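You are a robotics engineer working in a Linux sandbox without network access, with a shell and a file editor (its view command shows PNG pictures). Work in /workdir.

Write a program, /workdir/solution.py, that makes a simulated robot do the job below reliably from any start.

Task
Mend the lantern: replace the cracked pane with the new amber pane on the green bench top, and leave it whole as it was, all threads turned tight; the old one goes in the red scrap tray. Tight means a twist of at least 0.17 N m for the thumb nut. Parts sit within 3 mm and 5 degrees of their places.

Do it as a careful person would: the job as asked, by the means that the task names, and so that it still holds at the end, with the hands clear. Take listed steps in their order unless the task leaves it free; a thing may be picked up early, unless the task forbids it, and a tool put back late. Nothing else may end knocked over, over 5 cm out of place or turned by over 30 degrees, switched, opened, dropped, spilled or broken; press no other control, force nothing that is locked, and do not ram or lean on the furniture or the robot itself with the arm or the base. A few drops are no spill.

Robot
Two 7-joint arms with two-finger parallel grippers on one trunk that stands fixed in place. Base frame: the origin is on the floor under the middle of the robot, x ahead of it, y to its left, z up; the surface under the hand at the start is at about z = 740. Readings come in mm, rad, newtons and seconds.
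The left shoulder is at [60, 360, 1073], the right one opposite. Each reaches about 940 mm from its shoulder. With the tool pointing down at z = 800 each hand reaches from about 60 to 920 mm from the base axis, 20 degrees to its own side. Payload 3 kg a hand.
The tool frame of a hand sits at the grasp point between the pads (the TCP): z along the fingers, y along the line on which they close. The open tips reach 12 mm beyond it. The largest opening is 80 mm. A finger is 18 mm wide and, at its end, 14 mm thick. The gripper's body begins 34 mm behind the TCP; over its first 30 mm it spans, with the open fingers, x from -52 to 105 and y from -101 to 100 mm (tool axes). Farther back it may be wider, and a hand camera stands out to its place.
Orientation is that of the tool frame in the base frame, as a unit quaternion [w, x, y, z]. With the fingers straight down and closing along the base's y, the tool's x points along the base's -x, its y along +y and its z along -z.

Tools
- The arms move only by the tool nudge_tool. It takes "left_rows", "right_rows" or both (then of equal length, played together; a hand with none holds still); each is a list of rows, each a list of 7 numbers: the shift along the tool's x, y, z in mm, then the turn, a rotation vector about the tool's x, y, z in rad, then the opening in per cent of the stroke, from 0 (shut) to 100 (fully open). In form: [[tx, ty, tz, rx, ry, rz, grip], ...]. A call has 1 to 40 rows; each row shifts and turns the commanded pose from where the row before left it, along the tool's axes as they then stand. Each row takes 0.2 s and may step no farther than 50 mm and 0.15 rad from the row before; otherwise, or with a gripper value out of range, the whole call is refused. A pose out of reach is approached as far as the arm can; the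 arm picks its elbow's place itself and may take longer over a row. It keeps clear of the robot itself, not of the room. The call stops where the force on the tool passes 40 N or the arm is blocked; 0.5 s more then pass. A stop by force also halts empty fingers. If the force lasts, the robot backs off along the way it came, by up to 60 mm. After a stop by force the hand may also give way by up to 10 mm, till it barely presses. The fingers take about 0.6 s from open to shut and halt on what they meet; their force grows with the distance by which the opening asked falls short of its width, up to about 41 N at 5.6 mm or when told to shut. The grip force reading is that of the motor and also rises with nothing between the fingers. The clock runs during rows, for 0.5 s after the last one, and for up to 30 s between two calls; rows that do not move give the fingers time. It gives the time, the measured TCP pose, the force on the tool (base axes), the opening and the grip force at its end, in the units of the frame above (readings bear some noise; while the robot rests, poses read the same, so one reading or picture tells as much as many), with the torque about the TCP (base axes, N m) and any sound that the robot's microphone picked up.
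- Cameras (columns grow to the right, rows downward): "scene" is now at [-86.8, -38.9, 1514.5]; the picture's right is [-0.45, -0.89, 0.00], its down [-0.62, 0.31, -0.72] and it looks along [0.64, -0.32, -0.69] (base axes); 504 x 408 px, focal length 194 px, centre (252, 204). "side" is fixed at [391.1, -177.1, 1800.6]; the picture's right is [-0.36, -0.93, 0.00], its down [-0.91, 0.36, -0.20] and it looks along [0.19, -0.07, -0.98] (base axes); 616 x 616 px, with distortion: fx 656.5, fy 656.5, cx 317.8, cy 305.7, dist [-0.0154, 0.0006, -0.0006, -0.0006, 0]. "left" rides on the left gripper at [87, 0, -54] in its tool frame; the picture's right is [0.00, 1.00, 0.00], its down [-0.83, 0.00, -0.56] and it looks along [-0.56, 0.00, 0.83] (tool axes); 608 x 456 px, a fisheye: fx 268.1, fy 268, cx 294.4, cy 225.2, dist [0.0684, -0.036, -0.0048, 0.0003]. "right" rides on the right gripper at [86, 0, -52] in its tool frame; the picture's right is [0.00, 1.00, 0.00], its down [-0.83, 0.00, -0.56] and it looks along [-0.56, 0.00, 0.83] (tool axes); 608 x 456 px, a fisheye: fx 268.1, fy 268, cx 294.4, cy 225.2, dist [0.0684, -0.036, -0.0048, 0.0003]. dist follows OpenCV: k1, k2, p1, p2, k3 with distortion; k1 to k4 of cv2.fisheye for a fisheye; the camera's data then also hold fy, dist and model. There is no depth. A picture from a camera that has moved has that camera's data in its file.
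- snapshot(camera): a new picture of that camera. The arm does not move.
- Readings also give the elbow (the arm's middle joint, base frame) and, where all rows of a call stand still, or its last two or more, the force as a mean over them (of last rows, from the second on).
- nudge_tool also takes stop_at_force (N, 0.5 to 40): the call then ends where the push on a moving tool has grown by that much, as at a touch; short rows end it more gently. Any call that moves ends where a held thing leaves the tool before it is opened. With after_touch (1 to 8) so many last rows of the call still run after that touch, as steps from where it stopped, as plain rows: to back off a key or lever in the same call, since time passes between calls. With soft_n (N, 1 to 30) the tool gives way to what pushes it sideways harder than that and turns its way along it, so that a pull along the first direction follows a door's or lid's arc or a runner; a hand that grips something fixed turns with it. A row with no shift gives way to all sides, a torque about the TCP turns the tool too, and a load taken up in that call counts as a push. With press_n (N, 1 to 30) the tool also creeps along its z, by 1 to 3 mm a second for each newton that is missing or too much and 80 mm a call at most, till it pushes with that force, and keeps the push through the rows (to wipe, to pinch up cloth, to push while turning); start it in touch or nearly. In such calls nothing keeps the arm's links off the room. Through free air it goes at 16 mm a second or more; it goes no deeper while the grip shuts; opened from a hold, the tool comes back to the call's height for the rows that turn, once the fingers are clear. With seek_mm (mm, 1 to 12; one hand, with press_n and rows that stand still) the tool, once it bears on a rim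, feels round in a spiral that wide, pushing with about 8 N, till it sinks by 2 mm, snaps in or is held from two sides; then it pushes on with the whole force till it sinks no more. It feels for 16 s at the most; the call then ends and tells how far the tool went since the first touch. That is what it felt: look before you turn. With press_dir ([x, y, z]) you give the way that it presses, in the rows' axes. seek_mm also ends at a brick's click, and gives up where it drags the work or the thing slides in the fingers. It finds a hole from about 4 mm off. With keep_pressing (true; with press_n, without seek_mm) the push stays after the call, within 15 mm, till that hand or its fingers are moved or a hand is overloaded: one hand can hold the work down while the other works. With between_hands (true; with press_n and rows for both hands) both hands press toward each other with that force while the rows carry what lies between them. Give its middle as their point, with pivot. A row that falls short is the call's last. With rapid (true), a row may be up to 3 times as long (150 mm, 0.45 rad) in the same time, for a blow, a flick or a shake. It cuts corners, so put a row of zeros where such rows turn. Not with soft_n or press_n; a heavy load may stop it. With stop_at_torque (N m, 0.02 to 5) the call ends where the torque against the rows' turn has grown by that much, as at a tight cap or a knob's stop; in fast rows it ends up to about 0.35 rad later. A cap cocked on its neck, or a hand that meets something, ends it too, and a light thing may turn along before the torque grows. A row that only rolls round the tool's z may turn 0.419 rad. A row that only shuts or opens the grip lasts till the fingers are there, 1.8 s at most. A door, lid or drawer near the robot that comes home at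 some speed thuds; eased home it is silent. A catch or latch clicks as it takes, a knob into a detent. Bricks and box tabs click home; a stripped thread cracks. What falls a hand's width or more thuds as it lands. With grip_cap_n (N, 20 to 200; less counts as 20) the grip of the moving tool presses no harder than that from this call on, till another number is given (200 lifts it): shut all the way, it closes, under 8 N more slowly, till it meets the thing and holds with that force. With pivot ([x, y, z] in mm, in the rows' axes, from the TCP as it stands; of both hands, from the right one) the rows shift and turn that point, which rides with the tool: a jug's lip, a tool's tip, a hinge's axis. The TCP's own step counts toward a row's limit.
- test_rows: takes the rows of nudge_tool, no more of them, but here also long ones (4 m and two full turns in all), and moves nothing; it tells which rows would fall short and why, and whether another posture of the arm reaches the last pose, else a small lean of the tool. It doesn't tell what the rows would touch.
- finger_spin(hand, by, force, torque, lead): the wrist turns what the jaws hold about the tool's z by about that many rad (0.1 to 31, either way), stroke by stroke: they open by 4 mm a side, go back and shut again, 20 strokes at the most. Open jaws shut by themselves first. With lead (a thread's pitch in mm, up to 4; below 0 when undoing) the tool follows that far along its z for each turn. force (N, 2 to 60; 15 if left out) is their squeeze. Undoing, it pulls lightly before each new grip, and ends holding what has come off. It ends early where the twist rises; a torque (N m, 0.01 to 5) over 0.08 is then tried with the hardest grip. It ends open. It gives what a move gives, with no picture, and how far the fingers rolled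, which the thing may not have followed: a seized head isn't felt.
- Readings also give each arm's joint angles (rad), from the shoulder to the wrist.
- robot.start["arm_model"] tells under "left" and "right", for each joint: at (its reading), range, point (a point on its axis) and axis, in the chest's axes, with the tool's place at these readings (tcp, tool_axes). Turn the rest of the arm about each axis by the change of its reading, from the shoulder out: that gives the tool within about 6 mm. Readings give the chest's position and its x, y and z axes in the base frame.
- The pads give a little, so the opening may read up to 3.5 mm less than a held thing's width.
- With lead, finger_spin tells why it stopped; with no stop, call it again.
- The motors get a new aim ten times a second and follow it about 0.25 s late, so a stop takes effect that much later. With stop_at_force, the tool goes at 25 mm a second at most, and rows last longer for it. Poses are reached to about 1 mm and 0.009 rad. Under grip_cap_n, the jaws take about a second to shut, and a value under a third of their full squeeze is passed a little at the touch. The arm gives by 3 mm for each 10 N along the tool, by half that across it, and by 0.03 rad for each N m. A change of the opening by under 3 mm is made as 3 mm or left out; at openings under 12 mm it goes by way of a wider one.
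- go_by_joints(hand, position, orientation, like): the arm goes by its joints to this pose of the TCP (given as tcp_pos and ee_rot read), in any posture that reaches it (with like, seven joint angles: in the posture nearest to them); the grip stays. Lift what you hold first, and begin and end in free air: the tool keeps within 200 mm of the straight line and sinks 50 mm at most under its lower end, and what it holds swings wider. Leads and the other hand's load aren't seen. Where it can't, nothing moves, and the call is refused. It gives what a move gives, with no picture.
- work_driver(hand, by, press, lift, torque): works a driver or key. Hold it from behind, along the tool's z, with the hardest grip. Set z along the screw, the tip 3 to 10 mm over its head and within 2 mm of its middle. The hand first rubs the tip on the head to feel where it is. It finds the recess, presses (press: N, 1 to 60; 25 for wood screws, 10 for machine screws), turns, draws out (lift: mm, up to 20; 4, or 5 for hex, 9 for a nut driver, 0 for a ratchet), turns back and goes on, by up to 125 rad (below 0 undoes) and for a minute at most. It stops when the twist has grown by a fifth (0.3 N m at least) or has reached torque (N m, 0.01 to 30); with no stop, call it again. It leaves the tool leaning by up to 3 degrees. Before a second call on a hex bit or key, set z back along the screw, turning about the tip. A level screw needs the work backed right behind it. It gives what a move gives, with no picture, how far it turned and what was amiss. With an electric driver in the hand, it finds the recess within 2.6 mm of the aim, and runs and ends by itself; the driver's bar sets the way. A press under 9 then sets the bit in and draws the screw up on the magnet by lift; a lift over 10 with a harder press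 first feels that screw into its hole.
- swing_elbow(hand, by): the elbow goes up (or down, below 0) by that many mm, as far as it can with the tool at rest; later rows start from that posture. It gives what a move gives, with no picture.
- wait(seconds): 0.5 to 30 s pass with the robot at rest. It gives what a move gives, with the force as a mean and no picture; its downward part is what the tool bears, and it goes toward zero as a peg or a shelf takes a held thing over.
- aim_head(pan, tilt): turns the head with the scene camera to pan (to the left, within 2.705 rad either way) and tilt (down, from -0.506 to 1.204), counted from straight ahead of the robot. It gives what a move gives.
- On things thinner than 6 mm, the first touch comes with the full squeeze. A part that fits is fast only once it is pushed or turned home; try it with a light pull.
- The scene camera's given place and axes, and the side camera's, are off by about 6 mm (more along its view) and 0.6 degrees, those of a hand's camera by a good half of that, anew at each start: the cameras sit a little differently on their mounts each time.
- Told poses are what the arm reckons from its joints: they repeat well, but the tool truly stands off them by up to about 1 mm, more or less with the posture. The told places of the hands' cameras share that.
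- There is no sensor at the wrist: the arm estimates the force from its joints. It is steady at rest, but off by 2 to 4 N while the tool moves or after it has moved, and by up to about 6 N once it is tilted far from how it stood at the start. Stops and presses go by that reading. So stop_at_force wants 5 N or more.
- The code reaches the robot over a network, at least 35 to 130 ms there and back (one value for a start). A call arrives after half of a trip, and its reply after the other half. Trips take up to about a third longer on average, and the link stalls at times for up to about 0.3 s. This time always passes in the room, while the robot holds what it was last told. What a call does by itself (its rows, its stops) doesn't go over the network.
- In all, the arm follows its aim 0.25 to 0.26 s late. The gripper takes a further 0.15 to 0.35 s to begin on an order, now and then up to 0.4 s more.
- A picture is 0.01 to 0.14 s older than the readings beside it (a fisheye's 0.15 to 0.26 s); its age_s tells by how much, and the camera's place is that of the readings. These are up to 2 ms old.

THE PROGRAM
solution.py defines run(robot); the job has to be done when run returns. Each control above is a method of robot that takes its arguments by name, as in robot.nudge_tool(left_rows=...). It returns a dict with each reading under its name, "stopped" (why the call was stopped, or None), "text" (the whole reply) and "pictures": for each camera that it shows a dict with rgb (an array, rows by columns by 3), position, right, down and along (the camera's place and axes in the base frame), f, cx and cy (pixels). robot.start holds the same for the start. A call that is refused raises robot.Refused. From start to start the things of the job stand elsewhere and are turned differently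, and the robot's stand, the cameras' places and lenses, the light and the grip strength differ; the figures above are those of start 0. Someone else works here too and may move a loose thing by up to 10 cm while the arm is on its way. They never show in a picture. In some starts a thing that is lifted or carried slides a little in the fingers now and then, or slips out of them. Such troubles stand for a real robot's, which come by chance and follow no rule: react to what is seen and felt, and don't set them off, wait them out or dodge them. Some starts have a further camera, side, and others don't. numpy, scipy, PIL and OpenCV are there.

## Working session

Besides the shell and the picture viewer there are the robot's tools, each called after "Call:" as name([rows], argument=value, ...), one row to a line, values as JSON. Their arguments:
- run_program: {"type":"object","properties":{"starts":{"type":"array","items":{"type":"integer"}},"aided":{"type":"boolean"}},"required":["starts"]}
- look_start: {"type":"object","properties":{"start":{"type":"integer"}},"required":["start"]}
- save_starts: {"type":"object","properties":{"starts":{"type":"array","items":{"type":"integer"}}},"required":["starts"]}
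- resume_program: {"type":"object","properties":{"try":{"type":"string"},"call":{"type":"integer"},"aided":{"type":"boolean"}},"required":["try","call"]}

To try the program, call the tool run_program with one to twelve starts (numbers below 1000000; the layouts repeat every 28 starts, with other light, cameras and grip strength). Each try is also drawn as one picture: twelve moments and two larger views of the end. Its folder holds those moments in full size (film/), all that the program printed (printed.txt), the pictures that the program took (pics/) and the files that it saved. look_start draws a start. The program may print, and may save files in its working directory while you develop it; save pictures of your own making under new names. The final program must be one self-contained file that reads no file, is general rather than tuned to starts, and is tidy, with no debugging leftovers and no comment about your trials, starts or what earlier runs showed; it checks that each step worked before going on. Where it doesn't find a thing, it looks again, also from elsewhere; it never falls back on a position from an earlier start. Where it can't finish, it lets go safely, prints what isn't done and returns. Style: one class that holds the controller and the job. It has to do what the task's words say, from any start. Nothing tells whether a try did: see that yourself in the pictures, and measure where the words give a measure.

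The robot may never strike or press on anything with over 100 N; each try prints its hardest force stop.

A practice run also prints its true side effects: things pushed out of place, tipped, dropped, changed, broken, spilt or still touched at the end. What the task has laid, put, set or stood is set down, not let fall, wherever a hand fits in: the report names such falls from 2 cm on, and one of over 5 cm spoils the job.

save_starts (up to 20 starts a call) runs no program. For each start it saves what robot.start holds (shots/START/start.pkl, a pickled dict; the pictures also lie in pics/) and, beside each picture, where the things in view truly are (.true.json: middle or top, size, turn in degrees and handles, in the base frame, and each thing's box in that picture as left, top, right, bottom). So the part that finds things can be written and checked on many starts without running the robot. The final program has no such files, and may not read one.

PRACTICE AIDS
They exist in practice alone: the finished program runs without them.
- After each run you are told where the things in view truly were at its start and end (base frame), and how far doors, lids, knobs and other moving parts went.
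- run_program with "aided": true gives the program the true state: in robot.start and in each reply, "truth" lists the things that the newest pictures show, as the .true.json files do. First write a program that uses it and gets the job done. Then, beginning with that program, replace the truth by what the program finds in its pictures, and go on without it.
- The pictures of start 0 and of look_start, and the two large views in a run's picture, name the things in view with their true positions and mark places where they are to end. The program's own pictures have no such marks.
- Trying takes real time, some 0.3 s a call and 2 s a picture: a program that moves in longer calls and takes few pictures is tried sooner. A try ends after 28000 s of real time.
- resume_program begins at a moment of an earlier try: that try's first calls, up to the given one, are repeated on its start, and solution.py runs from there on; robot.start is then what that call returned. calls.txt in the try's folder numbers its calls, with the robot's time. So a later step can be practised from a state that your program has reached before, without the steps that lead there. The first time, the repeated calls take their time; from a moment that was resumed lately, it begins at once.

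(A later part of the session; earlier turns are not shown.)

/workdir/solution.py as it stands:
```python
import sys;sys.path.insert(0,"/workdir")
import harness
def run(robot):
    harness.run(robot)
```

```bash
cd /workdir && cat src/e_job.py
```

```text
    def best_of(self, options, margin=2.5):
        """The key of the option whose tool poses are all in reach, with most room and least strain."""
        options = [(key, poses) for key, poses in options if all(map(self.reaches, poses))]
        rooms = self.rooms([T for _, poses in options for T in poses])
        ranked = []
        for key, poses in options:
            room = min([next(rooms) for _ in poses])
            if room > margin:
                ranked.append((max(map(self.strain, poses)) - min(room, 20) + 0.01 * len(ranked), key, poses))
        ranked.sort(key=lambda entry: entry[0])
        return next((key for _, key, poses in ranked[:12] if all(map(self.can_follow, poses))), None)

    def carry_pose(self, T, period, margin=2.5, lie=np.eye(4)):
        """The tool's pose that has the held part at T, or turned from there by some periods."""
        poses = [turned @ lie @ inverse(self.hold) for turned in turned_by(T, period)]
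        return self.best_of([(tool, [tool, raised(tool, 60)]) for tool in poses], margin)

    # ------------------------------------------------------------------------------ looking

    def view_of(self, picture):
        hidden_by = [thing(PALM + fingers(self.read("gripper_width")), self.tool())]
        if self.held:
            hidden_by.append(thing(self.held.solids, self.tool() @ self.hold))
        return make_view(picture, self.mount, hidden_by)

    def look(self):
        return self.view_of(self.robot.snapshot(camera=self.hand)["pictures"][self.hand])

    def tour(self, places):
        """The views from those of the places to which there is a way, one by one."""
        for route in filter(None, map(self.route, places)):
            self.follow(route)
            yield self.look()

    def guesses(self, item, views, around, radius):
        """Where these views may show the item upright, around a point at the height of its foot."""
        yaws = (0 if item.T is None else yaw_of(item.T)) + np.arange(-item.period / 2, item.period / 2, 0.1)
        places = search(views, item.marks, around, radius, yaws, self.things(but=item))
        return [T for score, T in places if score > 0.6 * places[0][0] > 0.12]

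    def is_twin(self, item, T):
        """Whether what looks like the item at T is the other nut."""
        return any(gap(T, self.where(nut)) < 15 for nut in self.nuts if nut is not item and item.solids is NUT)

    def best_fit(self, item, views, guesses):
        """The best of the fits that begin at these poses, leaving out those onto a twin of the item."""
        fits = [fit(thing(item.solids, T), views, self.things(but=item)) for T in guesses]
        return max((found for found in fits if found.count > 15 and not self.is_twin(item, found.T)),
                   key=lambda found: found.share * found.count, default=Record(share=0.0, count=0))

    def pick_out(self, item, views, around, radius):
        """Give the item the pose in which these views show it. False if they don't."""
        found = self.best_fit(item, views, self.guesses(item, views, around, radius))
        if found.share > 0.35:
            item.T = found.T
        return found.share > 0.35

    def lookouts(self, place, height):
        """Poses at this height, or higher if need be, from which the camera sees a place from each side."""
        aside = (170, -170) if self.held and self.held.kind in BROAD else (0, 100, -100)
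        for roll in (0, 1.4, -1.5, -2.9):
            above = tool_down((*place[:2], BENCH + height), self.yaw_for(place, roll))
            poses = [above @ pose((back, across, -up)) for up in (0, 60, 120) for back in (30, 120) for across in aside]
            yield from self.usable(poses, width=self.opening)[:1]

    def find(self, item, last):
        """Look for a thing that is no longer at the pose last: all round there, and then farther off.
        Half a turn doesn't show, so it is taken to have turned the shorter way."""
        for offset in (0, *(250 * heading(yaw) for yaw in QUARTERS)):
            around = at_height(last, BENCH)[:3, 3] + offset
            views = list(self.tour(self.lookouts(around, 300)))
            if views and (self.track_down(item, views, around) if item.kind in KINDS
                          else self.pick_out(item, views, around, 330)):
                if item.T is not None:
                    item.T = min(turned_by(item.T, np.pi), key=lambda T: np.linalg.norm(turn_between(T, last)))
                return
        raise RuntimeError(f"{item.name} can't be found")

    def track_down(self, part, views, around):
        """Have a close look at what may be a stray part in these views. True once its pose is known."""
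        part.solids, part.T, part.fallen = KINDS[part.kind]["solids"], None, False
        found = fit(self.lantern, views, self.things(but=self.lantern), reaches=(12, 8, 5, 3, 2, 2))
        if found.share > 0.4:  # the part may have knocked it aside
            self.lantern.T = found.T
        for place in sightings(views, part.solids, [self.bench, *self.things()], around):
            close = list(self.tour(self.lookouts(place, place[2] - BENCH + 80 + size_of(part.solids) / 2)))
            if len(close) > 1 and self.make_out(part, close, place):
                return True
        return False

    def sits_in_place(self, part, views, least=0.0):
        """Whether these views show the lantern's body where it is due, and the part in its place on it.
        Of a broad part, half of the edges have to agree, and the share least of them."""
        seated, body = thing(part.solids, self.lantern.T @ part.home), thing(BODY, self.lantern.T)
        rest = thing(BODY + seated_solids(other for other in self.parts if other is not part), self.lantern.T)
        others = [rest, *self.things(but=self.lantern)]
        if fit(body, views, [seated, *others], SNUG, (3, 2, 2)).share < 0.35:
            return False
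        if part.kind in BROAD:
            return fit(seated, views, others, SNUG, (3, 2, 2)).share > max(0.5, least)
        return pane_shows(views, seated.T, [self.bench, *others])

    def make_out(self, part, views, place):
        """Give a part that may have come to rest in any way the pose in which these views show it."""
        others, (points, weights) = self.things(), probes(part.solids)
        guesses = tumbled_poses(views, part.solids, [self.bench, *others], place)
        starts = [T for guess in guesses for T in (guess, guess @ part.mimic)]
        fits = [fit(thing(part.solids, T), views, others, LOOSE) for T in starts]
        probed = np.array([carry_points(found.T, points) for found in fits])
        votes = tally(views, part.solids, [self.bench, *others], probed)
        likely = [(vote + found.share + hole_evidence(views, thing(part.solids, found.T), part.holes, others), found)
                  for vote, found in zip(votes @ weights, fits)
                  if vote > 0.3 and found.share > max(0.25, 1.2 - vote) and not self.is_twin(part, found.T)]
        best = max(likely, key=lambda entry: entry[0], default=(0, None))[1]
        part.seated = part.kind != "nut" and self.sits_in_place(part, views, 0.8 * best.share if best else 0)
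        if best and not part.seated:
            part.T = max(best.T, best.T @ part.flip, key=lambda T: T[2, 2])
            part.fallen = part.kind == "pane" or not self.parked(part)
            if self.parked(part):
                part.T = at_height(levelled(part.T), BENCH)
        self.assemble()
        return part.seated or part.T is not None

    def locate(self, item, view=None):
        """Fix a thing's pose from where the hand is. True if it was still about where it had been."""
        last, views = item.T, [view or self.look()]
        found = fit(item, views, self.things(but=item))
        if found.share < 0.55:
            elsewhere = self.best_fit(item, views, self.guesses(item, views, last[:3, 3], 120))
            found = max(found, elsewhere, key=lambda other: other.share)
        if found.share < 0.4 or found.count < 25:
            self.find(item, last)
            return False
        item.T = found.T
        return gap(item.T, last) < 6 and abs(turn_between(item.T, last)[2]) < 0.1

    def fit_held(self, view, T, play, reaches):
        """Fit the held part, beginning at T; play is along and about the tool's axes."""
        bare = Record(**{**vars(view), "hidden_by": view.hidden_by[:1]})
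        play = np.multiply(play, (1, 1, 1, *[self.held.kind in BROAD] * 3))
        return fit(thing(self.held.solids, T), [bare], self.things(), play, reaches, self.tool())

    def check_hold(self, view):
        """See how the part sits in the fingers: as it was grasped, unless it has clearly slid or turned."""
        if self.held.kind == "pane":  # it is seen edge-on, which tells too little
            return
        found = self.fit_held(view, self.tool() @ self.hold, (1.5, 0.3, 0.5, 0.008, 0.01, 0.02), (5, 3, 2, 2))
        if found.share < 0.7:
            turns = [(0, 0, 0)]
            if self.held.kind in BROAD:
                turns += [(0, 0, 0.1), (0, 0, -0.1), (0, 0.15, 0), (0, -0.15, 0)]
            starts = [raised(self.tool() @ pose(turn=turn) @ self.hold, -by) for turn in turns for by in (0, 4, 8, 12)]
            slid = max((self.fit_held(view, T, (2, 0.3, 2, 0.03, 0.05, 0.02), (8, 5, 3, 2, 2)) for T in starts),
                       key=lambda other: other.share)
            found = slid if slid.share > found.share + 0.15 else found
        if found.share > 0.35:
            view.hidden_by[1].T, self.hold = found.T, inverse(self.tool()) @ found.T

    def has_tipped(self):
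        """Whether the held part has turned in the fingers since it was last seen there."""
        found = self.fit_held(self.look(), self.tool() @ self.hold, (0.5, 0.3, 0.5, 0.02, 0.02, 0.01), (5, 3, 2, 2))
        return found.share < 0.35 or abs(tilt_of(found.T) - tilt_of(self.tool() @ self.hold)) > 0.04

    def tray_holds_pane(self):
        """Whether a good part of a pane shows on the floor of the tray."""
        floor = carry_points(self.tray.T, level_grid(9 * UP, 18, CELL))
        if any((plan_view(view, "amber", floor, [self.tray]) > 0).sum() * CELL ** 2 > 0.4 * 93 * PANE_TOP
               for view in self.tour(self.lookouts(self.tray.T[:3, 3], 200))):
            self.fixtures.append(thing(SCRAP, self.tray.T))
            return True
        return False

    # ------------------------------------------------------------------------- taking stock

    def spot_lantern(self, lookout):
        """Seek the lantern with both hands' cameras, and take the nearer arm for the job.
        lookout is where the hands go for it, as (x, y to their own side, roll), if anywhere."""
        seen, self.mount = [], np.eye(4)
        for hand in ("left", "right"):
            self.use(hand)
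            if lookout:
                place = np.array([lookout[0], -self.side * lookout[1], BENCH + 410])
                self.move(at_height(self.aim, place[2]))
                self.move(tool_down(place, self.yaw_for(place, lookout[2])), rest=4)
            around = np.array([self.aim[0, 3] + 100, self.aim[1, 3], BENCH])
            seen += search([self.look()], self.lantern.marks, around, 400, HALF_ROUND, step=4, count=1)
        score, T = max(seen, key=lambda entry: entry[0])
        if score < 0.4:
            return False
        self.lantern.T = T
        idle, busy = ("right", "left") if T[1, 3] > 0 else ("left", "right")
        for hand in (idle, busy):
            self.use(hand)
            self.opening = 80.0
            self.move(at_height(self.aim, BENCH + 400))
            if hand == idle:
                self.move(tool_down((300, -430 * self.side, BENCH + 410), np.pi))
        return True

    def survey_bench(self):
        """Look over the bench from high up and fix the lantern roughly. Gives the views, if that works."""
        middle, views = self.lantern.T[:3, 3], []
        for roll, shift in ((0, (90, -200)), (0, (90, 200)), (0, (30, 0)), (-2.9, (0, 0))):
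            self.move(tool_down(middle + 370 * UP, self.yaw_for(middle, roll)) @ pose((*shift, 0)), rest=4)
            views.append(self.look())
        # The last two views are from opposite sides, so a camera that sits askew errs in opposite ways.
        A, B = (search([view], self.lantern.marks, middle, 150, HALF_ROUND, count=1)[0][1] for view in views[2:])
        between = upright(*(A[:3, 3] + B[:3, 3]) / 2, yaw_of(A))
        found = fit(thing(self.lantern.solids, between), views[2:], reaches=(8, 5, 3, 3), mount_play=MOUNT_PLAY)
        if found.share < 0.5:
            return None
        self.lantern.T, self.mount = found.T, found.mount
        self.map_bench(remounted(views, self.mount))
        return views

    def map_bench(self, views):
        """Note where the views show bare bench, the wall that rises from its back edge, and the leaflet."""
        self.cells = level_grid(self.lantern.T[:3, 3], 150, CELL)
        seen = np.max([plan_view(view, "bench", self.cells) for view in views], 0) > 0.5
        self.bare = cv2.morphologyEx(seen.astype(np.uint8), cv2.MORPH_CLOSE, np.ones((3, 3)))
        inner = self.cells[cv2.erode(self.bare, np.ones((7, 7))) > 0]
        middle, sides, angle = cv2.minAreaRect(inner[:, :2].astype(np.float32))
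        back = heading(np.radians(angle) + np.pi / 2 * (sides[0] > sides[1]))
        back *= np.sign(back[:2] @ middle)
        depth, length = np.sort(sides) / 2 + 3 * CELL
        self.bench = thing([solid("bench", (-length, length), (-depth, depth), (-30, 0))],
                           upright(*middle, BENCH, bearing(back) - np.pi / 2))
        self.fixtures = [thing(ROOM_WALL, self.bench.T @ pose((0, depth, 0)))]
        around, facing = self.lantern.T[:3, 3], yaw_of(self.bench.T)
        for radius, play, step in ((400, 1.0, 4), (20, 0.08, 2)):
            yaws = facing + play * np.linspace(-1, 1, 11 + int(30 * play))
            (score, T), = search(views[:4], leaflet_marks(), around, radius, yaws, [self.lantern], step, 1)
            around, facing = T[:3, 3], yaw_of(T)
        if score > 0.4:
            self.fixtures += [thing(BOARD, T @ board) for board in BOARDS]

    def side_lookouts(self):
        """For each pane a pose, if there is one, from which the camera sees it from outside."""
        middle, places = self.lantern.T[:3, 3], []
        for pane in self.panes:
            outward = bearing(self.where(pane)[:3, 3] - middle)
            poses = [tool_down(middle + 170 * UP + far * heading(outward + aside), outward + turn) @ pose((-87, 0, 0))
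                     for far in (217, 185, 155) for aside in (0, 0.4, -0.4) for turn in (0, 0.45, -0.45, 0.9, -0.9)]
            places += self.usable(poses, width=self.opening)[:1]
        return places

    def calibrate(self):
        """Look at the lantern from all round, which also tells how the camera sits on the hand.
        Gives the views, if they all agree."""
        middle = self.lantern.T[:3, 3]
        above = [tool_down(middle + height * UP, self.yaw_for(middle, roll))
                 for height, roll in ((280, -3.0), (200, -2.9), (200, -1.5), (200, 1.3))]
        places = self.usable(above, width=self.opening) + self.side_lookouts()
        views = list(self.tour(sorted(places, key=lambda T: self.attitude(T)[1])))
        if len(views) < 4:
            return None
        found = fit(self.lantern, views, reaches=(12, 8, 8, 5, 3, 2, 2), mount_play=MOUNT_PLAY)
        self.lantern.T, self.mount = found.T, found.mount
        views = remounted(views, self.mount)
        shares = [fit(self.lantern, [view], play=(0.1, 0.1, 0, 0, 0, 0), reaches=(2,)).share for view in views]
        return views if min(shares) > 0.35 else None

    def spot_crack(self, views):
        """Take as the old pane the one that shows pale lines, or else the only one that can't be seen."""
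        shares = np.array([max(crack_share(view, self.where(pane), [self.lantern]) for view in views)
                           for pane in self.panes])
        second, most = np.sort(shares)[-2:]
        if most > 0.08 and most > 2 * second:
            self.old_pane = self.panes[shares.argmax()]
        elif most < 0.06 and (shares < 0).sum() == 1:
            self.old_pane = self.panes[shares.argmin()]
        else:
            return False
        self.old_pane.name, self.new_pane.home = "the cracked pane", self.old_pane.home
        return True

    def pick_out_around(self, item, views, height):
        """Find a thing on the bench near the lantern; if these views don't show it, in new ones."""
        around = self.lantern.T[:3, 3] + height * UP
        if self.pick_out(item, views, around, 450):
            return
        for yaw in np.arange(0, 2 * np.pi, np.pi / 3):
            views = list(self.tour(self.lookouts(around + 200 * heading(yaw), 360)))
            if views and self.pick_out(item, views, around + 200 * heading(yaw), 300):
                return
        raise RuntimeError(f"{item.name} can't be found")

    def take_stock(self):
        for lookout in (None, (450, 150, 0), (550, 350, 0), (450, 150, -2.9)):
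            high = self.spot_lantern(lookout) and self.survey_bench()
            close = high and self.calibrate()
            if close and self.spot_crack(close):
                break
        else:
            raise RuntimeError("the lantern and its cracked pane can't be made out")
        high = remounted(high, self.mount)
        self.map_bench(high + close)
        self.pick_out_around(self.tray, high, 0)
        self.pick_out_around(self.new_pane, high, 8)
        self.rack.T, self.lantern.period = self.new_pane.T, np.pi / 2  # no thing is ever turned round far
        self.plan_parking()
```

```bash
cd /workdir && cat src/f_job.py
```

```text
    # ----------------------------------------------------------------------------- handling

    def hover(self, tool):
        """This pose, but at the lantern raised till all is above its top, as it may have been moved."""
        if gap(tool, self.lantern.T) > 2 * WALL:
            return tool
        moving = [thing(fingers(0), tool)] + ([thing(self.held.solids, tool @ self.hold)] if self.held else [])
        return raised(tool, max(0, outline([self.lantern])[:, 2].max() + 20 - outline(moving)[:, 2].min()))

    def feasible(self, part, grasps, rise=0):
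        """Those of the grasps, set higher by rise, that leave the fingers room and haven't failed twice."""
        T = self.where(part)
        tools = self.usable([raised(T @ G, rise) for G in grasps], 1, part.opening)
        return [inverse(T) @ tool for tool in tools
                if sum(gap(tool, other) < 6 and abs(tool[:3, 1] @ other[:3, 1]) > 0.9 for other in part.misses) < 2]

    def usual_grasp(self, part):
        """One of the usual poses of the tool on the part, if there is one by which it gets to its next place."""
        if part.fallen:
            return None
        T, grasps = self.where(part), self.feasible(part, part.grasps)
        if part.seated or part.kind == "nut":
            wishes = [[T]] if part.spot is None else [turned_by(part.spot, part.period), [T]]
        else:
            wishes = [turned_by(self.lantern.T @ part.home, period) for period in part.keying]
        return first_of(self.best_of([(G, [T @ G, goal @ G]) for G in grasps for goal in goals]) for goals in wishes)

    def awkward_grasp(self, part):
        """A pose of the tool on a part that can't be taken in the usual way."""
        T = self.where(part)
        choices = (self.feasible(part, grasps, rise) for grasps in part.awkward for rise in part.rises)
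        grasp = first_of(self.best_of([(G, [T @ G, backed(T @ G, 35)]) for G in grasps]) for grasps in choices)
        if grasp is None:
            raise RuntimeError(f"{part.name} lies where the fingers can't get round it")
        return grasp

    def take(self, part):
        """Close the fingers on the part."""
        if abs(self.read("joint angles")[2]) > np.pi / 2:  # the shoulder has turned over
            self.unwind()
        for _ in range(8):
            grasp = self.usual_grasp(part)
            grasp = self.awkward_grasp(part) if grasp is None else grasp
            self.opening = part.opening
            self.travel(self.hover(backed(self.where(part) @ grasp, 35)))
            if not part.fallen and not self.locate(self.lantern if part.seated else part):
                continue
            target = self.where(part) @ grasp
            self.align(backed(target, 26))
            if self.descend(target, step=5) < 2.5:
                hold = inverse(self.tool()) @ self.where(part)
                self.set_opening(0)
                if abs(self.read("gripper_width") - part.width) < 3.6:
                    self.held, self.hold = part, pose((hold[0, 3], inverse(grasp)[1, 3], hold[2, 3]))
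                    self.hold[:3, :3], part.misses = inverse(grasp)[:3, :3], []
                    return
                self.set_opening(part.opening)
            part.misses.append(target)
            self.move(backed(target, 35))
            if part.fallen:
                self.find(part, self.where(part))
        raise RuntimeError(f"{part.name} can't be grasped")

    def lift(self):
        """Draw the held part straight up, clear of where it stood."""
        part = self.held
        part.solids, part.seated, part.fallen = KINDS[part.kind]["solids"], False, False
        self.assemble()
        goals = [self.hover(raised(self.aim, height)) for height in range(36, 200, 12)]
        if not self.move(next((T for T, room in zip(goals, self.rooms(goals, 0)) if room > 10), goals[0]), step=8):
            raise RuntimeError(f"{part.name} is stuck")

    def pick_up(self, part):
        self.take(part)
        askew = part.fallen or lean_of(self.hold) > 0.01 or abs(self.hold[0, 3]) > 6
        if part.kind == "nut" and part.seated:
            self.unscrew()
        self.lift()
        if part.kind == "pane" and askew:
            self.regrasp()

    def let_go(self, seated=False):
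        part, self.held = self.held, None
        part.T, part.seated = self.tool() @ self.hold, seated
        self.assemble()
        self.play([self.eased()] * 2, [0, part.opening])
        self.move(raised(self.aim, 35), step=20, rest=4)

    def bookings(self, but):
        return [thing(part.solids, part.spot) for part in self.parts if part is not but and part.spot is not None]

    def bare_spots(self, part, least, ample):
        """Poses for the part with at least so much bare bench round it; those with ample room, and near, come first."""
        free = self.bare.copy()
        for item in self.things() + self.bookings(but=part):
            cv2.fillConvexPoly(free, footprint(item, self.cells[0, 0]), 0)
        clearance = cv2.distanceTransform(np.pad(free, 1), cv2.DIST_L2, 5)[1:-1, 1:-1] * CELL
        places, spots = self.cells[::4, ::4], []
        out = np.linalg.norm((places - self.shoulder)[..., :2], axis=-1)
        remoteness = np.linalg.norm(places - self.lantern.T[:3, 3], axis=-1) + np.maximum(out, 600)
        for yaw in np.arange(0, part.period, np.pi / 12):
            shape = np.zeros((49, 49), np.uint8)
            cv2.fillConvexPoly(shape, footprint(thing(part.solids, upright(0, 0, 0, yaw)), -24 * CELL), 1)
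            room = cv2.erode(clearance, shape)[::4, ::4] * (out > 335)  # closer in, the hand can't point down
            merit = 8 * np.minimum(room, ample) - remoteness
            spots += [(m, place, yaw) for m, place in zip(merit[room > least], places[room > least])]
        return (upright(*place, yaw) for _, place, yaw in sorted(spots, key=lambda spot: -spot[0]))

    def handy_spots(self, part):
        """Bare spots, some way apart, at which the hand has room and to which it gets with ease."""
        found, things = [], self.things() + self.bookings(but=part)
        for spot in self.bare_spots(part, self.leeway, self.leeway):
            tools = [spot @ G for G in part.grasps if self.reaches(spot @ G) and self.stretch(spot @ G) < 700]
            if (tools and all(gap(spot, other) > 25 for other in found)
                    and any(room > 20 and self.route(raised(tool, 30))
                            for tool, room in zip(tools, self.rooms(tools, things=things)))):
                found.append(spot)
                yield spot

    def plan_parking(self):
        """Book places for the two big parts, as roomy as the bench allows, so that the nuts are put elsewhere."""
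        for self.leeway in (34, 26, 20, 14, 6):
            for self.roof.spot in self.handy_spots(self.roof):
                self.frame.spot = first_of(self.handy_spots(self.frame))
                if self.frame.spot is not None:
                    return
        raise RuntimeError("there is no room on the bench for the lantern's parts")

    def set_down(self, choose):
        """Bring the held part down on the first bare spot for which choose gives a tool pose with enough room."""
        ample, tries = self.leeway + 2 if lean_of(self.hold) < 0.6 else 120, 0
        for room, spot in ((room, spot) for room in (14, 4) for spot in self.bare_spots(self.held, room, ample)):
            goal = choose(spot, room + 4)
            if goal is None or self.route(raised(goal, 30)) is None:
                continue
            resting = goal @ self.hold
            self.travel(raised(goal, 30))
            self.check_hold(self.look())
            goal = resting @ inverse(self.hold)
            self.descend(raised(goal, 8), step=5)
            if self.descend(raised(goal, -4)) < 8 + self.unseen_slide():
                return
            self.move(raised(goal, 30))
            cv2.fillConvexPoly(self.bare, footprint(thing(self.held.solids, resting), self.cells[0, 0]), 0)
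            tries += 1
            if tries == 4:
                break
        raise RuntimeError(f"there is no place to put {self.held.name}")

    def unseen_slide(self):
        """How far the held part may hang lower than it is thought to."""
        return 22 if self.held.kind == "pane" else 3

    def park(self):
        """Set the held part down on the bench: upright if the hand can lean that far, else on its side."""
        part, lean = self.held, lean_of(self.hold)
        axis = unit(np.cross(self.hold[2, :3], -UP))
        tilts = np.unique(np.maximum(0 if lean < 1.3 else 1.5, lean - np.arange(0.45, 0.86, 0.08)))
        lies = [pose(turn=axis * tilt) for tilt in tilts]
        lies = [raised(lie, -outline([thing(part.solids, lie)])[:, 2].min()) for lie in lies]

        def choose(spot, margin):
            return first_of(self.carry_pose(spot, part.period, margin if lean < 0.1 else 2.5, lie) for lie in lies)

        self.set_down(choose)
        part.spot = None
        self.let_go()
        if lean < 0.1:
            self.locate(part)
        else:
            self.find(part, part.T)

    def set_right(self, part):
        """Park a loose part anew till it stands upright and can be taken in the usual way."""
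        for _ in range(8):
            if part.seated or (self.parked(part) and self.usual_grasp(part) is not None):
                return
            self.pick_up(part)
            self.park()
        raise RuntimeError(f"{part.name} can't be stood up")

    def regrasp(self):
        """Stand the held pane on the bench, and shift the fingers round it to the middle of its top."""
        pane = self.held
        grasp = min(pane.grasps, key=lambda G: np.linalg.norm(turn_between(G, inverse(self.hold))))

        def choose(spot, margin):
            T = self.best_of([(T, [T @ grasp, T @ inverse(self.hold)]) for T in turned_by(spot, np.pi)], margin + 7)
            return None if T is None else T @ inverse(self.hold)

        self.set_down(choose)
        target = at_height(self.tool() @ self.hold, BENCH) @ grasp
        self.held = None
        self.set_opening(12.5)
        reached = self.follow(self.line(self.aim, target, step=6) + [target] * 2)
        self.held, self.hold = pane, inverse(grasp) if reached else inverse(self.tool()) @ target @ inverse(grasp)
        self.play([self.aim] * 4, [0] * 4)
        standing = at_height(self.tool() @ self.hold, BENCH)
        self.hold = inverse(self.tool()) @ standing @ pose((pane_shift(self.look(), standing), 0, 0))
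        self.lift()

    def seat(self):
        """Lower the held part into its place in the lantern; a nut onto the start of its thread."""
        part, failures = self.held, 0
        home = raised(part.home, THREAD if part.kind == "nut" else 0)
        for _ in range(10):
            goal = first_of(self.carry_pose(self.lantern.T @ home, period) for period in part.keying)
            if goal is None:
                raise RuntimeError(f"{part.name} can't be brought to its place")
            self.travel(self.hover(raised(goal, part.depth + 20)))
            view = self.look()
            self.check_hold(view)
            if not self.locate(self.lantern, view):
                continue
            T, yaw = self.lantern.T @ home, yaw_of(self.tool() @ self.hold)
            goal = upright(*T[:3, 3], yaw - (part.kind != "nut") * wrapped(yaw - yaw_of(T), np.pi)) @ inverse(self.hold)
            self.align(raised(goal, part.depth + 6 + self.unseen_slide()))
            if self.lower(goal, part.depth):
                return
            self.move(at_height(self.aim, goal[2, 3] + part.depth + 45), step=8)
            failures += 1
            if part.kind != "pane":  # it may have tipped in the fingers
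                self.park()
                self.set_right(part)
                self.pick_up(part)
            elif failures % 2 == 0:
                self.regrasp()
        raise RuntimeError(f"{part.name} doesn't go into its place")

    def lower(self, goal, depth):
        """Lower the held part by depth into goal. If a small one bears on a rim, feel for the way in.
        A broad one would tip and wedge on a stud, so it goes on only if it has slipped over both."""
        broad = self.held.kind in BROAD
        entered = raised(goal, depth - 5 if broad else max(depth - 7, -1))
        bears = self.descend(entered) > 3
        if broad and (bears or self.has_tipped()):
            return False
        if bears:
            self.play([self.aim] * 3, press_n=8, seek_mm=4)
            if self.tool()[2, 3] > entered[2, 3] + 3:
                return False
            goal = at_height(self.aim, goal[2, 3])
        if self.aim[2, 3] > goal[2, 3] + 8:
            self.descend(raised(goal, 5), step=5)
        return self.descend(raised(goal, -2)) < 1.5 + self.unseen_slide()

    def lay_in_tray(self):
        """Lean the held pane over the tray's floor, set its foot down and let it sink on a finger."""
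        pane = self.held
        for _ in range(4):
            options = []
            for yaw in yaw_of(self.tray.T) + np.arange(0, 2 * np.pi, np.pi / 12):
                for back, turn in ((42, 0), (42, np.pi), (28, 0), (28, np.pi)):
                    foot = upright(*self.tray.T[:2, 3], BENCH + 5.5, yaw) @ pose((0, back, 0), (0.66, 0, 0))
                    goal = foot @ upright(0, 0, 0, turn) @ inverse(self.hold)
                    options.append(((goal, -heading(yaw + np.pi / 2)), [goal, raised(goal, 40)]))
            choice = self.best_of(options, 3)
            if choice is None:
                raise RuntimeError("the scrap tray is out of reach")
            goal, away = choice
            before = self.tray.T
            self.travel(raised(goal, 40))
            if self.locate(self.tray):
                goal = self.tray.T @ inverse(before) @ goal
                self.descend(raised(goal, 8), step=5)
                if self.descend(raised(goal, -4)) < self.unseen_slide():
                    break
                self.move(raised(goal, 40))
        else:
            raise RuntimeError("the cracked pane doesn't go into the tray")
        self.held = pane.T = None
        self.move(raised(self.aim, 1))
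        for width in (12, 24, 40, 60, 80):
            self.set_opening(width)
        self.move(shifted(self.aim, 5 * away - 4 * UP), step=3)
        self.move(shifted(self.aim, 12 * away), step=3, rest=1)
        self.move(raised(self.aim, 60), step=20, rest=4)

    # --------------------------------------------------------------------------------- nuts

    def stroke_range(self, place):
        """The longest run of rolls through which the hand has room at this place."""
        rolls = np.arange(*EASY_ROLLS, 0.05)
        tall = [item for item in self.things() if item is not self.lantern]
        poses = [tool_down(place, self.yaw_for(place, roll)) for roll in rolls]
        free = [room > 12 for room in self.rooms(poses, things=tall)]
        edges = np.flatnonzero(np.diff(np.r_[0, free, 0])).reshape(-1, 2)
        first, last = max(edges, key=lambda run: run[1] - run[0], default=(0, 0))
        if last - first < 6:
            raise RuntimeError("there is no room to turn a nut")
        return sorted(self.yaw_for(place, rolls[[first, last - 1]]))

    def yaw(self, T):
        return self.yaw_for(T[:3, 3], self.attitude(T)[1])

    def rolling(self, place, first, last, rise=0.0):
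        """The poses of a roll about the tool's own axis, from one yaw to another."""
        shares = np.linspace(0, 1, int(abs(last - first) / 0.4) + 2)[1:]
        return [tool_down(place + rise * share * UP, first + (last - first) * share) for share in shares]

    def grip_anew(self, place, yaw, then=()):
        """Open, roll the hand back to yaw, close it on the nut with the TCP at place and go on through then."""
        eased, now, above = self.eased(), self.yaw(self.aim), place + 2 * UP
        back = [eased, tool_down(above, now), *self.rolling(above, now, yaw)]
        if not self.play([eased] + back, [0] + [self.held.opening] * len(back)):
            raise RuntimeError("the hand met something beside a nut")
        self.aim = self.tool()
        self.play([tool_down(place, yaw)] * 2 + list(then), [self.held.opening] + [0] * (1 + len(then)))

    def unscrew(self):
        nut = self.held
        place = self.where(nut)[:3, 3] + NUT_GRIP * UP
        low, high = self.stroke_range(place)
        turns = 0.0
        for needed in THREAD / PITCH + np.array([0.6, 2.0, 4.0]):
            while turns < needed:
                more = min((high - low) / (2 * np.pi), needed - turns + 0.01)
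                before, after = np.minimum(THREAD, np.array([turns, turns + more]) * PITCH)
                start = place + before * UP
                self.grip_anew(start, low, self.rolling(start, low, low + more * 2 * np.pi, after - before))
                turns += more
            self.hold = inverse(tool_down((0, 0, self.tool()[2, 3] - self.where(nut)[2, 3] - THREAD), 0))
            if self.comes_off():
                return
        raise RuntimeError("a thumb nut doesn't come off")

    def comes_off(self):
        """Raise the nut a little. If the lantern rises with it, lower it again."""
        start = self.aim
        self.held.seated = False
        self.assemble()
        self.move(raised(start, 6), step=3, rest=4)
        found = fit(self.lantern, [self.look()], self.things(but=self.lantern), (5, 5, 4, 0.04, 0.04, 0.1))
        self.held.seated = True
        if (found.T @ self.held.home)[2, 3] < self.where(self.held)[2, 3] + 2.5:
            return True
        self.move(start, step=2)
        return False

    def screw_down(self):
        """Run the nut down its stud, and then pull it round bit by bit till it is tight.

        One reading of the twist tells little, and its offset is learnt while the nut runs freely.
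        The nut is tight once several readings in a row are at twice TIGHT, or once two grips have slipped
        on it at more than TIGHT, or once it drags the pressed-down lantern round, which takes more still."""
        place = at_height(self.tool() @ self.hold, BENCH + SEAT["nut"] + NUT_GRIP)[:3, 3]
        low, high = self.stroke_range(place)
        turns, spent, wary, slips, drags, idle, twists = 0.0, True, 0, 0, 0, [], []

        def twist_over(least, readings):
            return sum(twists[-readings:]) > readings * least

        while not (twist_over(2.2 * TIGHT, 5) or slips == 2 or drags + twist_over(TIGHT, 3) >= 2):
            if turns > THREAD / PITCH + 2:
                raise RuntimeError("a thumb nut doesn't get tight")
            if spent:
                self.grip_anew(place + max(0, THREAD - turns * PITCH) * UP, high)
            before, to_go = self.yaw(self.aim), (THREAD / PITCH - 0.15 - turns) * 2 * np.pi
            if to_go > PULL and wary <= 0:
                wary = 0 if self.press_round(min(before - low, to_go), stop_at_torque=0.4) else 12
                drags, twists = 0, []
                idle += [] if wary else [self.read("moment")[2]]
            else:
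                if not twists:
                    self.dragged(place)  # the lantern also creeps while the nut runs freely
                self.press_round(PULL)
                twists.append(self.read("moment")[2] - np.median(idle or 0))
                drags += int(self.dragged(place) > PULL / 2)
                wary -= not twist_over(TIGHT, 1)
            sunk = self.tool()[2, 3] < place[2] - 1.8
            slips += sunk and twist_over(TIGHT, 6)
            turns += (before - self.yaw(self.aim)) / (2 * np.pi)
            spent = sunk or self.yaw(self.aim) - low < PULL
        if self.tool()[2, 3] > place[2] + 3:
            raise RuntimeError("a thumb nut jams before it is down")

    def press_round(self, angle, **options):
        """Turn the held nut clockwise, pressing on it."""
        yaw = self.yaw(self.aim)
        return self.play(self.rolling(self.aim[:3, 3], yaw, yaw - angle), press_n=10, **options)

    def dragged(self, place):
        """How far the lantern has turned clockwise round the stud at place since it was last seen."""
        view, last = self.look(), self.lantern.T
        guesses = [pose(place, -angle * UP) @ pose(-place) @ last for angle in np.arange(0, 0.6, 0.04)]
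        fits = [fit(thing(self.lantern.solids, T), [view], play=(1, 1, 0, 0, 0, 0.02), reaches=(6, 2)) for T in guesses]
        found = max(fits, key=lambda found: found.count)
        if found.share > 0.35:
            self.lantern.T = found.T
        return turn_between(self.lantern.T, last)[2]

    # -------------------------------------------------------------------------------- steps

    def lose(self, part, how):
        """Break off the step, because its part has gone astray."""
        self.stray, self.held = part, None
        raise RuntimeError(f"{part.name} {how}")

    def persist(self, step):
        """Do the step; if its part goes astray, find that and begin again."""
        for tries_left in range(5, -1, -1):
            try:
                return step()
            except RuntimeError:
                if self.stray is None or not tries_left:
                    raise
                self.recover()

    def recover(self):
        """Find where the stray part has come to rest."""
        part, self.stray, last = self.stray, None, self.tool() @ self.hold
        part.T, part.seated = None, False
        self.assemble()
        self.opening = part.opening
        self.move(self.hover(raised(self.aim, 50)), rest=8)
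        if part is not self.old_pane or not self.tray_holds_pane():
            self.find(part, last)

    def take_off(self, part):
        if part.seated:
            self.pick_up(part)
            self.park()
        self.set_right(part)

    def scrap_old_pane(self):
        if self.old_pane.seated or self.old_pane.T is not None:
            self.pick_up(self.old_pane)
            self.lay_in_tray()
            if not self.tray_holds_pane():
                self.lose(self.old_pane, "can't be seen in the tray")

    def put_on(self, part):
        if part.kind != "pane":
            self.set_right(part)
        if part.seated:
            return
        self.pick_up(part)
        self.seat()
        if part.kind == "nut":
            self.screw_down()
        self.let_go(seated=True)
        view = self.look()
        self.locate(self.lantern, view)
        if part.kind != "nut" and not self.sits_in_place(part, [view]):
            self.lose(part, "doesn't sit in its place")

    def steps(self):
        first, second = self.nuts
        return [("find the things", self.take_stock),
                ("take off the first nut", lambda: self.take_off(first)),
                ("take off the second nut", lambda: self.take_off(second)),
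                ("take off the roof", lambda: self.take_off(self.roof)),
                ("take off the frame", lambda: self.take_off(self.frame)),
                ("put the cracked pane in the tray", self.scrap_old_pane),
                ("put in the new pane", lambda: self.put_on(self.new_pane)),
                ("put on the frame", lambda: self.put_on(self.frame)),
                ("put on the roof", lambda: self.put_on(self.roof)),
                ("screw on the first nut", lambda: self.put_on(second)),
                ("screw on the second nut", lambda: self.put_on(first)),
                ("draw back", self.draw_back)]

    def draw_back(self):
        self.opening = 80.0
        self.travel(tool_down((350, -330 * self.side, BENCH + 380), np.pi))

    def put_away(self):
        """Set the held part down on the bench or in the tray, or else bring it back to its place in the lantern."""
        try:
            if self.held.kind == "pane":
                self.lay_in_tray()
            else:
                self.park()
        except RuntimeError:
            if self.held is None:
                return
            self.seat()
            self.let_go(seated=True)

    def give_up(self):
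        """Let go of the held part where it is borne, and draw back."""
        try:
            if self.held and (self.held.seated or self.read("contact_force")[2] > 5):
                self.let_go()
            elif self.held:
                self.put_away()
            self.move(self.hover(raised(self.aim, 40)), stop_at_force=10)
            self.draw_back()
        except Exception as trouble:
            print(f"The arm stays where it is: {trouble}.")

    def mend(self):
        steps = self.steps()
        for number, (_, step) in enumerate(steps):
            try:
                self.persist(step)
            except Exception as trouble:
                print(f"Stopped: {trouble}. Not done: {', '.join(name for name, _ in steps[number:])}.")
                self.give_up()
                return
        print("The lantern is mended.")


def run(robot):
    LanternMender(robot).mend()
```

```bash
cd /workdir && cat src/a_geometry.py src/b_models.py
```

```text
"""Mend the lantern: take it apart, swap the cracked pane and put it together again.

One arm does the work and looks with its own camera. Parts are found by their colours and then
placed exactly by fitting the edges of a small solid model to the pictures. Lengths are in mm,
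angles in rad, and a pose is a 4 x 4 matrix in the base frame.
"""
from contextlib import suppress
from types import SimpleNamespace as Record

import cv2
import numpy as np
from scipy.ndimage import gaussian_filter
from scipy.optimize import differential_evolution
from scipy.spatial.transform import Rotation

# ---------------------------------------------------------------------------------- poses

UP = np.array([0.0, 0.0, 1.0])


def pose(place=(0, 0, 0), turn=(0, 0, 0)):
    """The pose with this origin and this rotation vector."""
    T = np.eye(4)
    T[:3, :3] = Rotation.from_rotvec(turn).as_matrix()
    T[:3, 3] = place
    return T


def upright(x, y, z, yaw):
    return pose((x, y, z), (0, 0, yaw))


def tool_down(place, yaw):
    """The tool pointing down, its x (the camera's side) toward yaw."""
    return pose(place, (0, 0, yaw)) @ pose(turn=(np.pi, 0, 0))


def shifted(T, by):
    return pose(by) @ T


def raised(T, by):
    return shifted(T, (0, 0, by))


def backed(tool, by):
    return tool @ pose((0, 0, -by))


def at_height(T, z):
    return raised(T, z - T[2, 3])


def inverse(T):
    return np.linalg.inv(T)


def carry_points(T, points):
    return np.asarray(points, float) @ T[:3, :3].T + T[:3, 3]


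def yaw_of(T):
    return np.arctan2(T[1, 0], T[0, 0])


def heading(yaw):
    return np.array([np.cos(yaw), np.sin(yaw), 0.0])


def bearing(vector):
    return np.arctan2(vector[1], vector[0])


def wrapped(angle, period=2 * np.pi):
    return (angle + period / 2) % period - period / 2


def turn_between(A, B):
    """The rotation vector from A to B, in A's axes."""
    return Rotation.from_matrix(A[:3, :3].T @ B[:3, :3]).as_rotvec()


def levelled(T):
    return upright(*T[:3, 3], yaw_of(T))


def tilt_of(T):
    return np.arccos(np.clip(T[2, 2], -1, 1))


def lean_of(tool):
    return np.pi - tilt_of(tool)


def gap(A, B):
    """The level distance between two poses."""
    return np.linalg.norm(A[:2, 3] - B[:2, 3])


def unit(vectors):
    return vectors / (np.linalg.norm(vectors, axis=-1, keepdims=True) + 1e-9)


def turned_by(T, period):
    """The pose turned about its own z by each multiple of period."""
    return [T @ upright(0, 0, 0, yaw) for yaw in np.arange(0, 6.28, period)]


def first_of(choices):
    return next((choice for choice in choices if choice is not None), None)


# --------------------------------------------------------------------------------- models

# How the sides and the top of each material look, once the bench top is scaled to its colour here.
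COLOURS = {"bench": ((92, 120, 105), (92, 120, 105)), "black": ((20, 20, 20), (38, 40, 40)),
           "wood": ((42, 33, 23), (88, 67, 56)), "white": ((125, 128, 127), (125, 128, 127)),
           "amber": ((100, 70, 28), (150, 95, 28)), "brass": ((45, 42, 12), (120, 100, 45)),
           "red": ((108, 21, 20), (130, 30, 30)), "pine": ((85, 80, 55), (185, 170, 125)),
           "motley": ((125, 128, 127), (125, 128, 127)), "hand": ((0, 0, 0), (0, 0, 0))}
MATERIALS = list(COLOURS)
PALETTE = np.array(list(COLOURS.values()), float)
# The range of log(red / green), log(blue / green) and brightness in which each is recognised.
TINTS = {"bench": ((-0.5, -0.13), (-0.32, -0.03), (22, 175)), "black": ((-0.11, 0.09), (-0.13, 0.13), (0, 95)),
         "wood": ((0.09, 0.45), (-0.42, 0.0), (12, 120)), "white": ((-0.14, 0.14), (-0.17, 0.12), (50, 400)),
         "amber": ((0.2, 0.9), (-2.5, -0.36), (22, 220)), "brass": ((-0.3, 0.4), (-2.5, -0.42), (12, 400)),
         "red": ((0.5, 3.0), (-0.3, 0.3), (20, 200)), "pine": ((0.02, 0.25), (-0.45, -0.16), (105, 400)),
         "paper": ((-0.12, 0.14), (-0.14, 0.12), (80, 400))}


def solid(material, x, y, z, round_=False, sharp=True):
    """A box or an upright cylinder between these bounds; sharp if its edges can be trusted."""
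    low, high = np.sort(np.array([x, y, z], float)).T
    return Record(material=MATERIALS.index(material), middle=(low + high) / 2,
                  half=(high - low) / 2, round=round_, sharp=sharp)


def rod(material, radius, z, x=0.0, y=0.0, sharp=True):
    return solid(material, (x - radius, x + radius), (y - radius, y + radius), z, True, sharp)


def moved(solids, T):
    """The solids in a pose that turns them by right angles only."""
    return [Record(**{**vars(s), "middle": carry_points(T, s.middle), "half": np.abs(T[:3, :3]) @ s.half})
            for s in solids]


def thing(solids, T, **more):
    return Record(solids=solids, T=T, **more)


def ring(material, outer, inner, z):
    """Four bars around an opening; outer and inner are the half sizes in x and y."""
    return ([solid(material, (-outer[0], outer[0]), (s * inner[1], s * outer[1]), z) for s in (-1, 1)]
            + [solid(material, (s * inner[0], s * outer[0]), (-inner[1], inner[1]), z) for s in (-1, 1)])


def fingers(width):
    """The fingers at this opening, in the tool frame."""
    return ([solid("hand", (-10, 10), (s * width / 2, s * (width / 2 + 14)), (-10, 11)) for s in (-1, 1)]
            + [solid("hand", (-11, 11), (s * (width / 2 + 4), s * (width / 2 + 28)), (-36, -8)) for s in (-1, 1)])


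PALM = [solid("hand", (-52, 27), (-101, 101), (-50, -36))]  # what hides things from the hand's camera
HAND = [solid("hand", (-25, 25), (-101, 101), (-100, -34)), solid("hand", (-52, 0), (-22, 22), (-100, -47)),
        solid("hand", (0, 72), (-22, 22), (-110, -68)), solid("hand", (70, 105), (-22, 22), (-100, -47)),
        rod("hand", 50, (-270, -100))]

BENCH = 740.0
# Every part has its origin in the middle of its underside.
WALL = 52.0  # from the lantern's axis to its panes, and to its studs in x and y
PANE_TOP, POST_TOP, STUD_TOP = 87.0, 100.0, 134.0
SEAT = {"pane": 12.0, "frame": 100.0, "roof": 114.0, "nut": 120.0}  # heights in the lantern
STUDS = [(-WALL, -WALL), (WALL, WALL)]
POSTS = [solid("white", (a * 42, a * 62), (b * 42, b * 62), (12, POST_TOP)) for a in (-1, 1) for b in (-1, 1)]
BODY = [solid("white", (-68, 68), (-68, 68), (0, 12)), rod("white", 20, (12, 62), sharp=False), *POSTS,
        *[rod("brass", 3, (POST_TOP, STUD_TOP - 2), x, y) for x, y in STUDS]]
PANE = [solid("amber", (-46.5, 46.5), (-2.5, 2.5), (0, PANE_TOP))]
FRAME = ring("wood", (64, 64), (40, 40), (0, 14))
ROOF = [solid("black", (-64, 64), (-64, 64), (0, 6)), rod("black", 34, (6, 16), sharp=False),
        rod("black", 22, (16, 26), sharp=False), rod("black", 13.5, (26, 48), sharp=False)]
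NUT = [rod("brass", 12.2, (8, 19)), rod("brass", 8, (0, 8)), rod("brass", 9, (21.9, 22))]
RACK = [solid("pine", (-61.5, 61.5), (-21.5, 21.5), (-8, 16))]
TRAY = ring("red", (85, 75), (81, 71), (0, 25)) + [solid("red", (-81, 81), (-71, 71), (0, 4), sharp=False)]
SCRAP = [solid("amber", (-81, 81), (-71, 71), (4, 9))]  # where the old pane may lie in the tray

ROOM_WALL = [solid("motley", (-600, 600), (0, 10), (0, 500))]
BOARD = [solid("motley", (-210, 210), (-1.5, 1.5), (0, 300))]  # the leaflet is a tent of two of these
BOARDS = [pose((0, -66.5, 0), (-0.262, 0, 0)), pose((0, 89, 0), (0.262, 0, 0))]
```

```bash
cd /workdir && cat rs.sh lg.sh ev.sh ed.py; ./ev.sh 083_start292 | cut -c1-220 | tail -60
```

```text
#!/bin/bash
# rs.sh run ck until [before-expr]
printf 'import sys;sys.path.insert(0,"/workdir")\nimport harness\nfrom harness import *\ndef run(robot):\n    harness.run(robot,resume="/workdir/runs/%s/ck%s.pkl",until=%s,before=%s)\n' $1 $2 $3 "${4:-None}" > /workdir/solution.py
grep "== step $2 " /workdir/runs/$1/log.txt | tail -1
#!/bin/bash
# lg.sh run_start from_step [to_step]
awk -v a="== step $2 " -v b="== step ${3:-99} " 'index($0,a){p=1} index($0,b){p=0} p' runs/$1/log.txt | sed "s/ \[cracked pane [^]]*\] [^]]*\]//" | grep -v '^  File\|^    [a-z_. =]*(\|^ *[~^]*$\|^Traceback\|^    try' | sed "s/{'stop_at_force': 6}/SF/; s/yaw//; s/ tilt0.0//; s/ tilt0$//" | cut -c1-${W:-200}
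#!/bin/bash
grep '^ [<>]\|FORCED\|EXC\|== \|HELD\|hold \|seek\|SITS\|MADE' runs/$1/log.txt | sed 's/ q7 .*E\[[^]]*\]//'| grep -v 'dragged\|check_hold\|> lower\|> lift\|set_right\|let_go\|stroke_r' | cut -c1-${W:-110}
def sub(path,old,new,count=1):
    p='/workdir/src/'+path;s=open(p).read()
    assert s.count(old)>=1,(path,old[:60])
    assert count!=1 or s.count(old)==1,('many',path,old[:60])
    open(p,'w').write(s.replace(old,new))
def block(path,start,end,new):
    p='/workdir/src/'+path;s=open(p).read()
    i=s.index(start);j=s.index(end,i+1) if end else len(s)
    open(p,'w').write(s[:i]+new+s[j:])
    HELD off [ 0.51 -0.56 -4.2 ] tilt 0 0
    hold [-0.38 -0.03 45.35] [0.001, 0.012, 0.067]
== step 4 take off the frame call 135 t 328 real 403 cpu 31
 > take the frame
 > park
    hold [ -0.56 -52.28  13.58] [0.009, -0.0, 1.571]
== step 5 put the cracked pane in the tray call 149 t 353 real 428 cpu 32
 > take the cracked pane
 > lay_in_tray
 > tray_holds_pane
 < tray_holds_pane True
== step 6 put in the new pane call 172 t 392 real 464 cpu 34
 > take the new pane
 > regrasp
    hold [-13.04  -0.    83.2 ] [0.392, -0.0, 3.117]
 > seat
    hold [-0.25  0.   79.7 ] [0.0, -0.0, 3.142]
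 < lower True
    SITS pane 1v 0.67 n28
== step 7 put on the frame call 201 t 442 real 526 cpu 38
 > take the frame
 > seat
    hold [ -0.12 -52.04  13.3 ] [0.005, -0.001, 1.572]
 > has_tipped
 < has_tipped False
 < lower True
    SITS frame 1v 0.80 n241
== step 8 put on the roof call 217 t 468 real 555 cpu 39
 > take the roof
 > seat
    hold [-8.13 -0.03 40.93] [-0.075, -0.188, 0.751]
 > find the lantern 
    HELD off [-0.77 -1.2  -3.59] tilt 8 11
    HELD off [ 0.41  1.34 -3.89] tilt 5 11
    HELD off [ 1.61 -0.34 -3.18] tilt 5 11
    HELD off [-3.41 -0.08 -3.57] tilt 10 0
    hold [-1.86  0.61 45.18] [-0.033, -0.022, 0.782]
 > find the lantern 
    HELD off [ 3.88 -1.1  -0.41] tilt 2 2
    hold [ 2.11  0.82 45.27] [-0.029, 0.0, 0.785]
 > find the lantern 
    hold [ 2.1   0.64 45.07] [-0.027, 0.007, 0.785]
 > find the lantern 
    hold [ 2.34  1.14 45.27] [-0.029, 0.012, 0.788]
 > find the lantern 
    hold [ 3.26  0.88 45.08] [-0.025, 0.015, 0.788]
 > find the lantern 
    hold [ 3.78  0.83 45.4 ] [-0.026, 0.017, 0.79]
 > find the lantern 
    hold [ 3.54  1.19 45.19] [-0.028, 0.018, 0.788]
 > find the lantern 
    hold [ 3.54  0.88 45.05] [-0.026, 0.018, 0.787]
 > find the lantern 
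    hold [ 3.7   0.71 45.23] [-0.025, 0.017, 0.788]
 > find the lantern 
EXC RuntimeError("the roof doesn't go into its place") put_on seat
 > give_up
 > park
    hold [ 3.26  0.92 44.87] [-0.027, 0.017, 0.786]
== end call 337 t 756 real 900 cpu 65
```

```bash
cd /workdir && ./ev.sh 083_start289 | cut -c1-220 | tail -40
```

```text
== step 0 find the things call 0 t 0 real 0 cpu 1
 > calibrate
== step 1 take off the first nut call 29 t 49 real 72 cpu 13
 > take a thumb nut
 > unscrew
 > comes_off
 < comes_off True
 > park
EXC Astray('a thumb nut slipped out of the fingers') take_off park set_down travel follow play lose
 > recover
 > find a thumb nut 
    MADE nut 4 [630.7, 3.2, 870.9] yaw86 tilt179 seated0 best (1.62, 1.04) TRUE [([597.0, 32.0, 871.0], -33.0,
== step 1 take off the first nut call 73 t 182 real 208 cpu 22
 > take a thumb nut
 > park
    hold [ 0.14  0.12 -4.75] [-1.668, -2.312, 0.288]
    hold [ 0.14 -0.04 -4.63] [-1.668, -2.312, 0.288]
    hold [-4.    0.11 -0.65] [-1.668, -2.312, 0.288]
    HELD off [ 0.88 -1.15  5.15] tilt 126 130
    hold [-4.29  0.2  -0.9 ] [-1.668, -2.312, 0.288]
 > give_up
 > park
    HELD off [-0.85 -0.05  4.78] tilt 105 112
    hold [-4.12 -0.03 -0.78] [-1.668, -2.312, 0.288]
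 > find a thumb nut 
    MADE nut 4 [349.1, 197.8, 751.2] yaw99 tilt12 seated0 best (1.65, 1.14) TRUE [([605.0, 28.0, 871.0], -34.0
== end call 137 t 312 real 379 cpu 38
```

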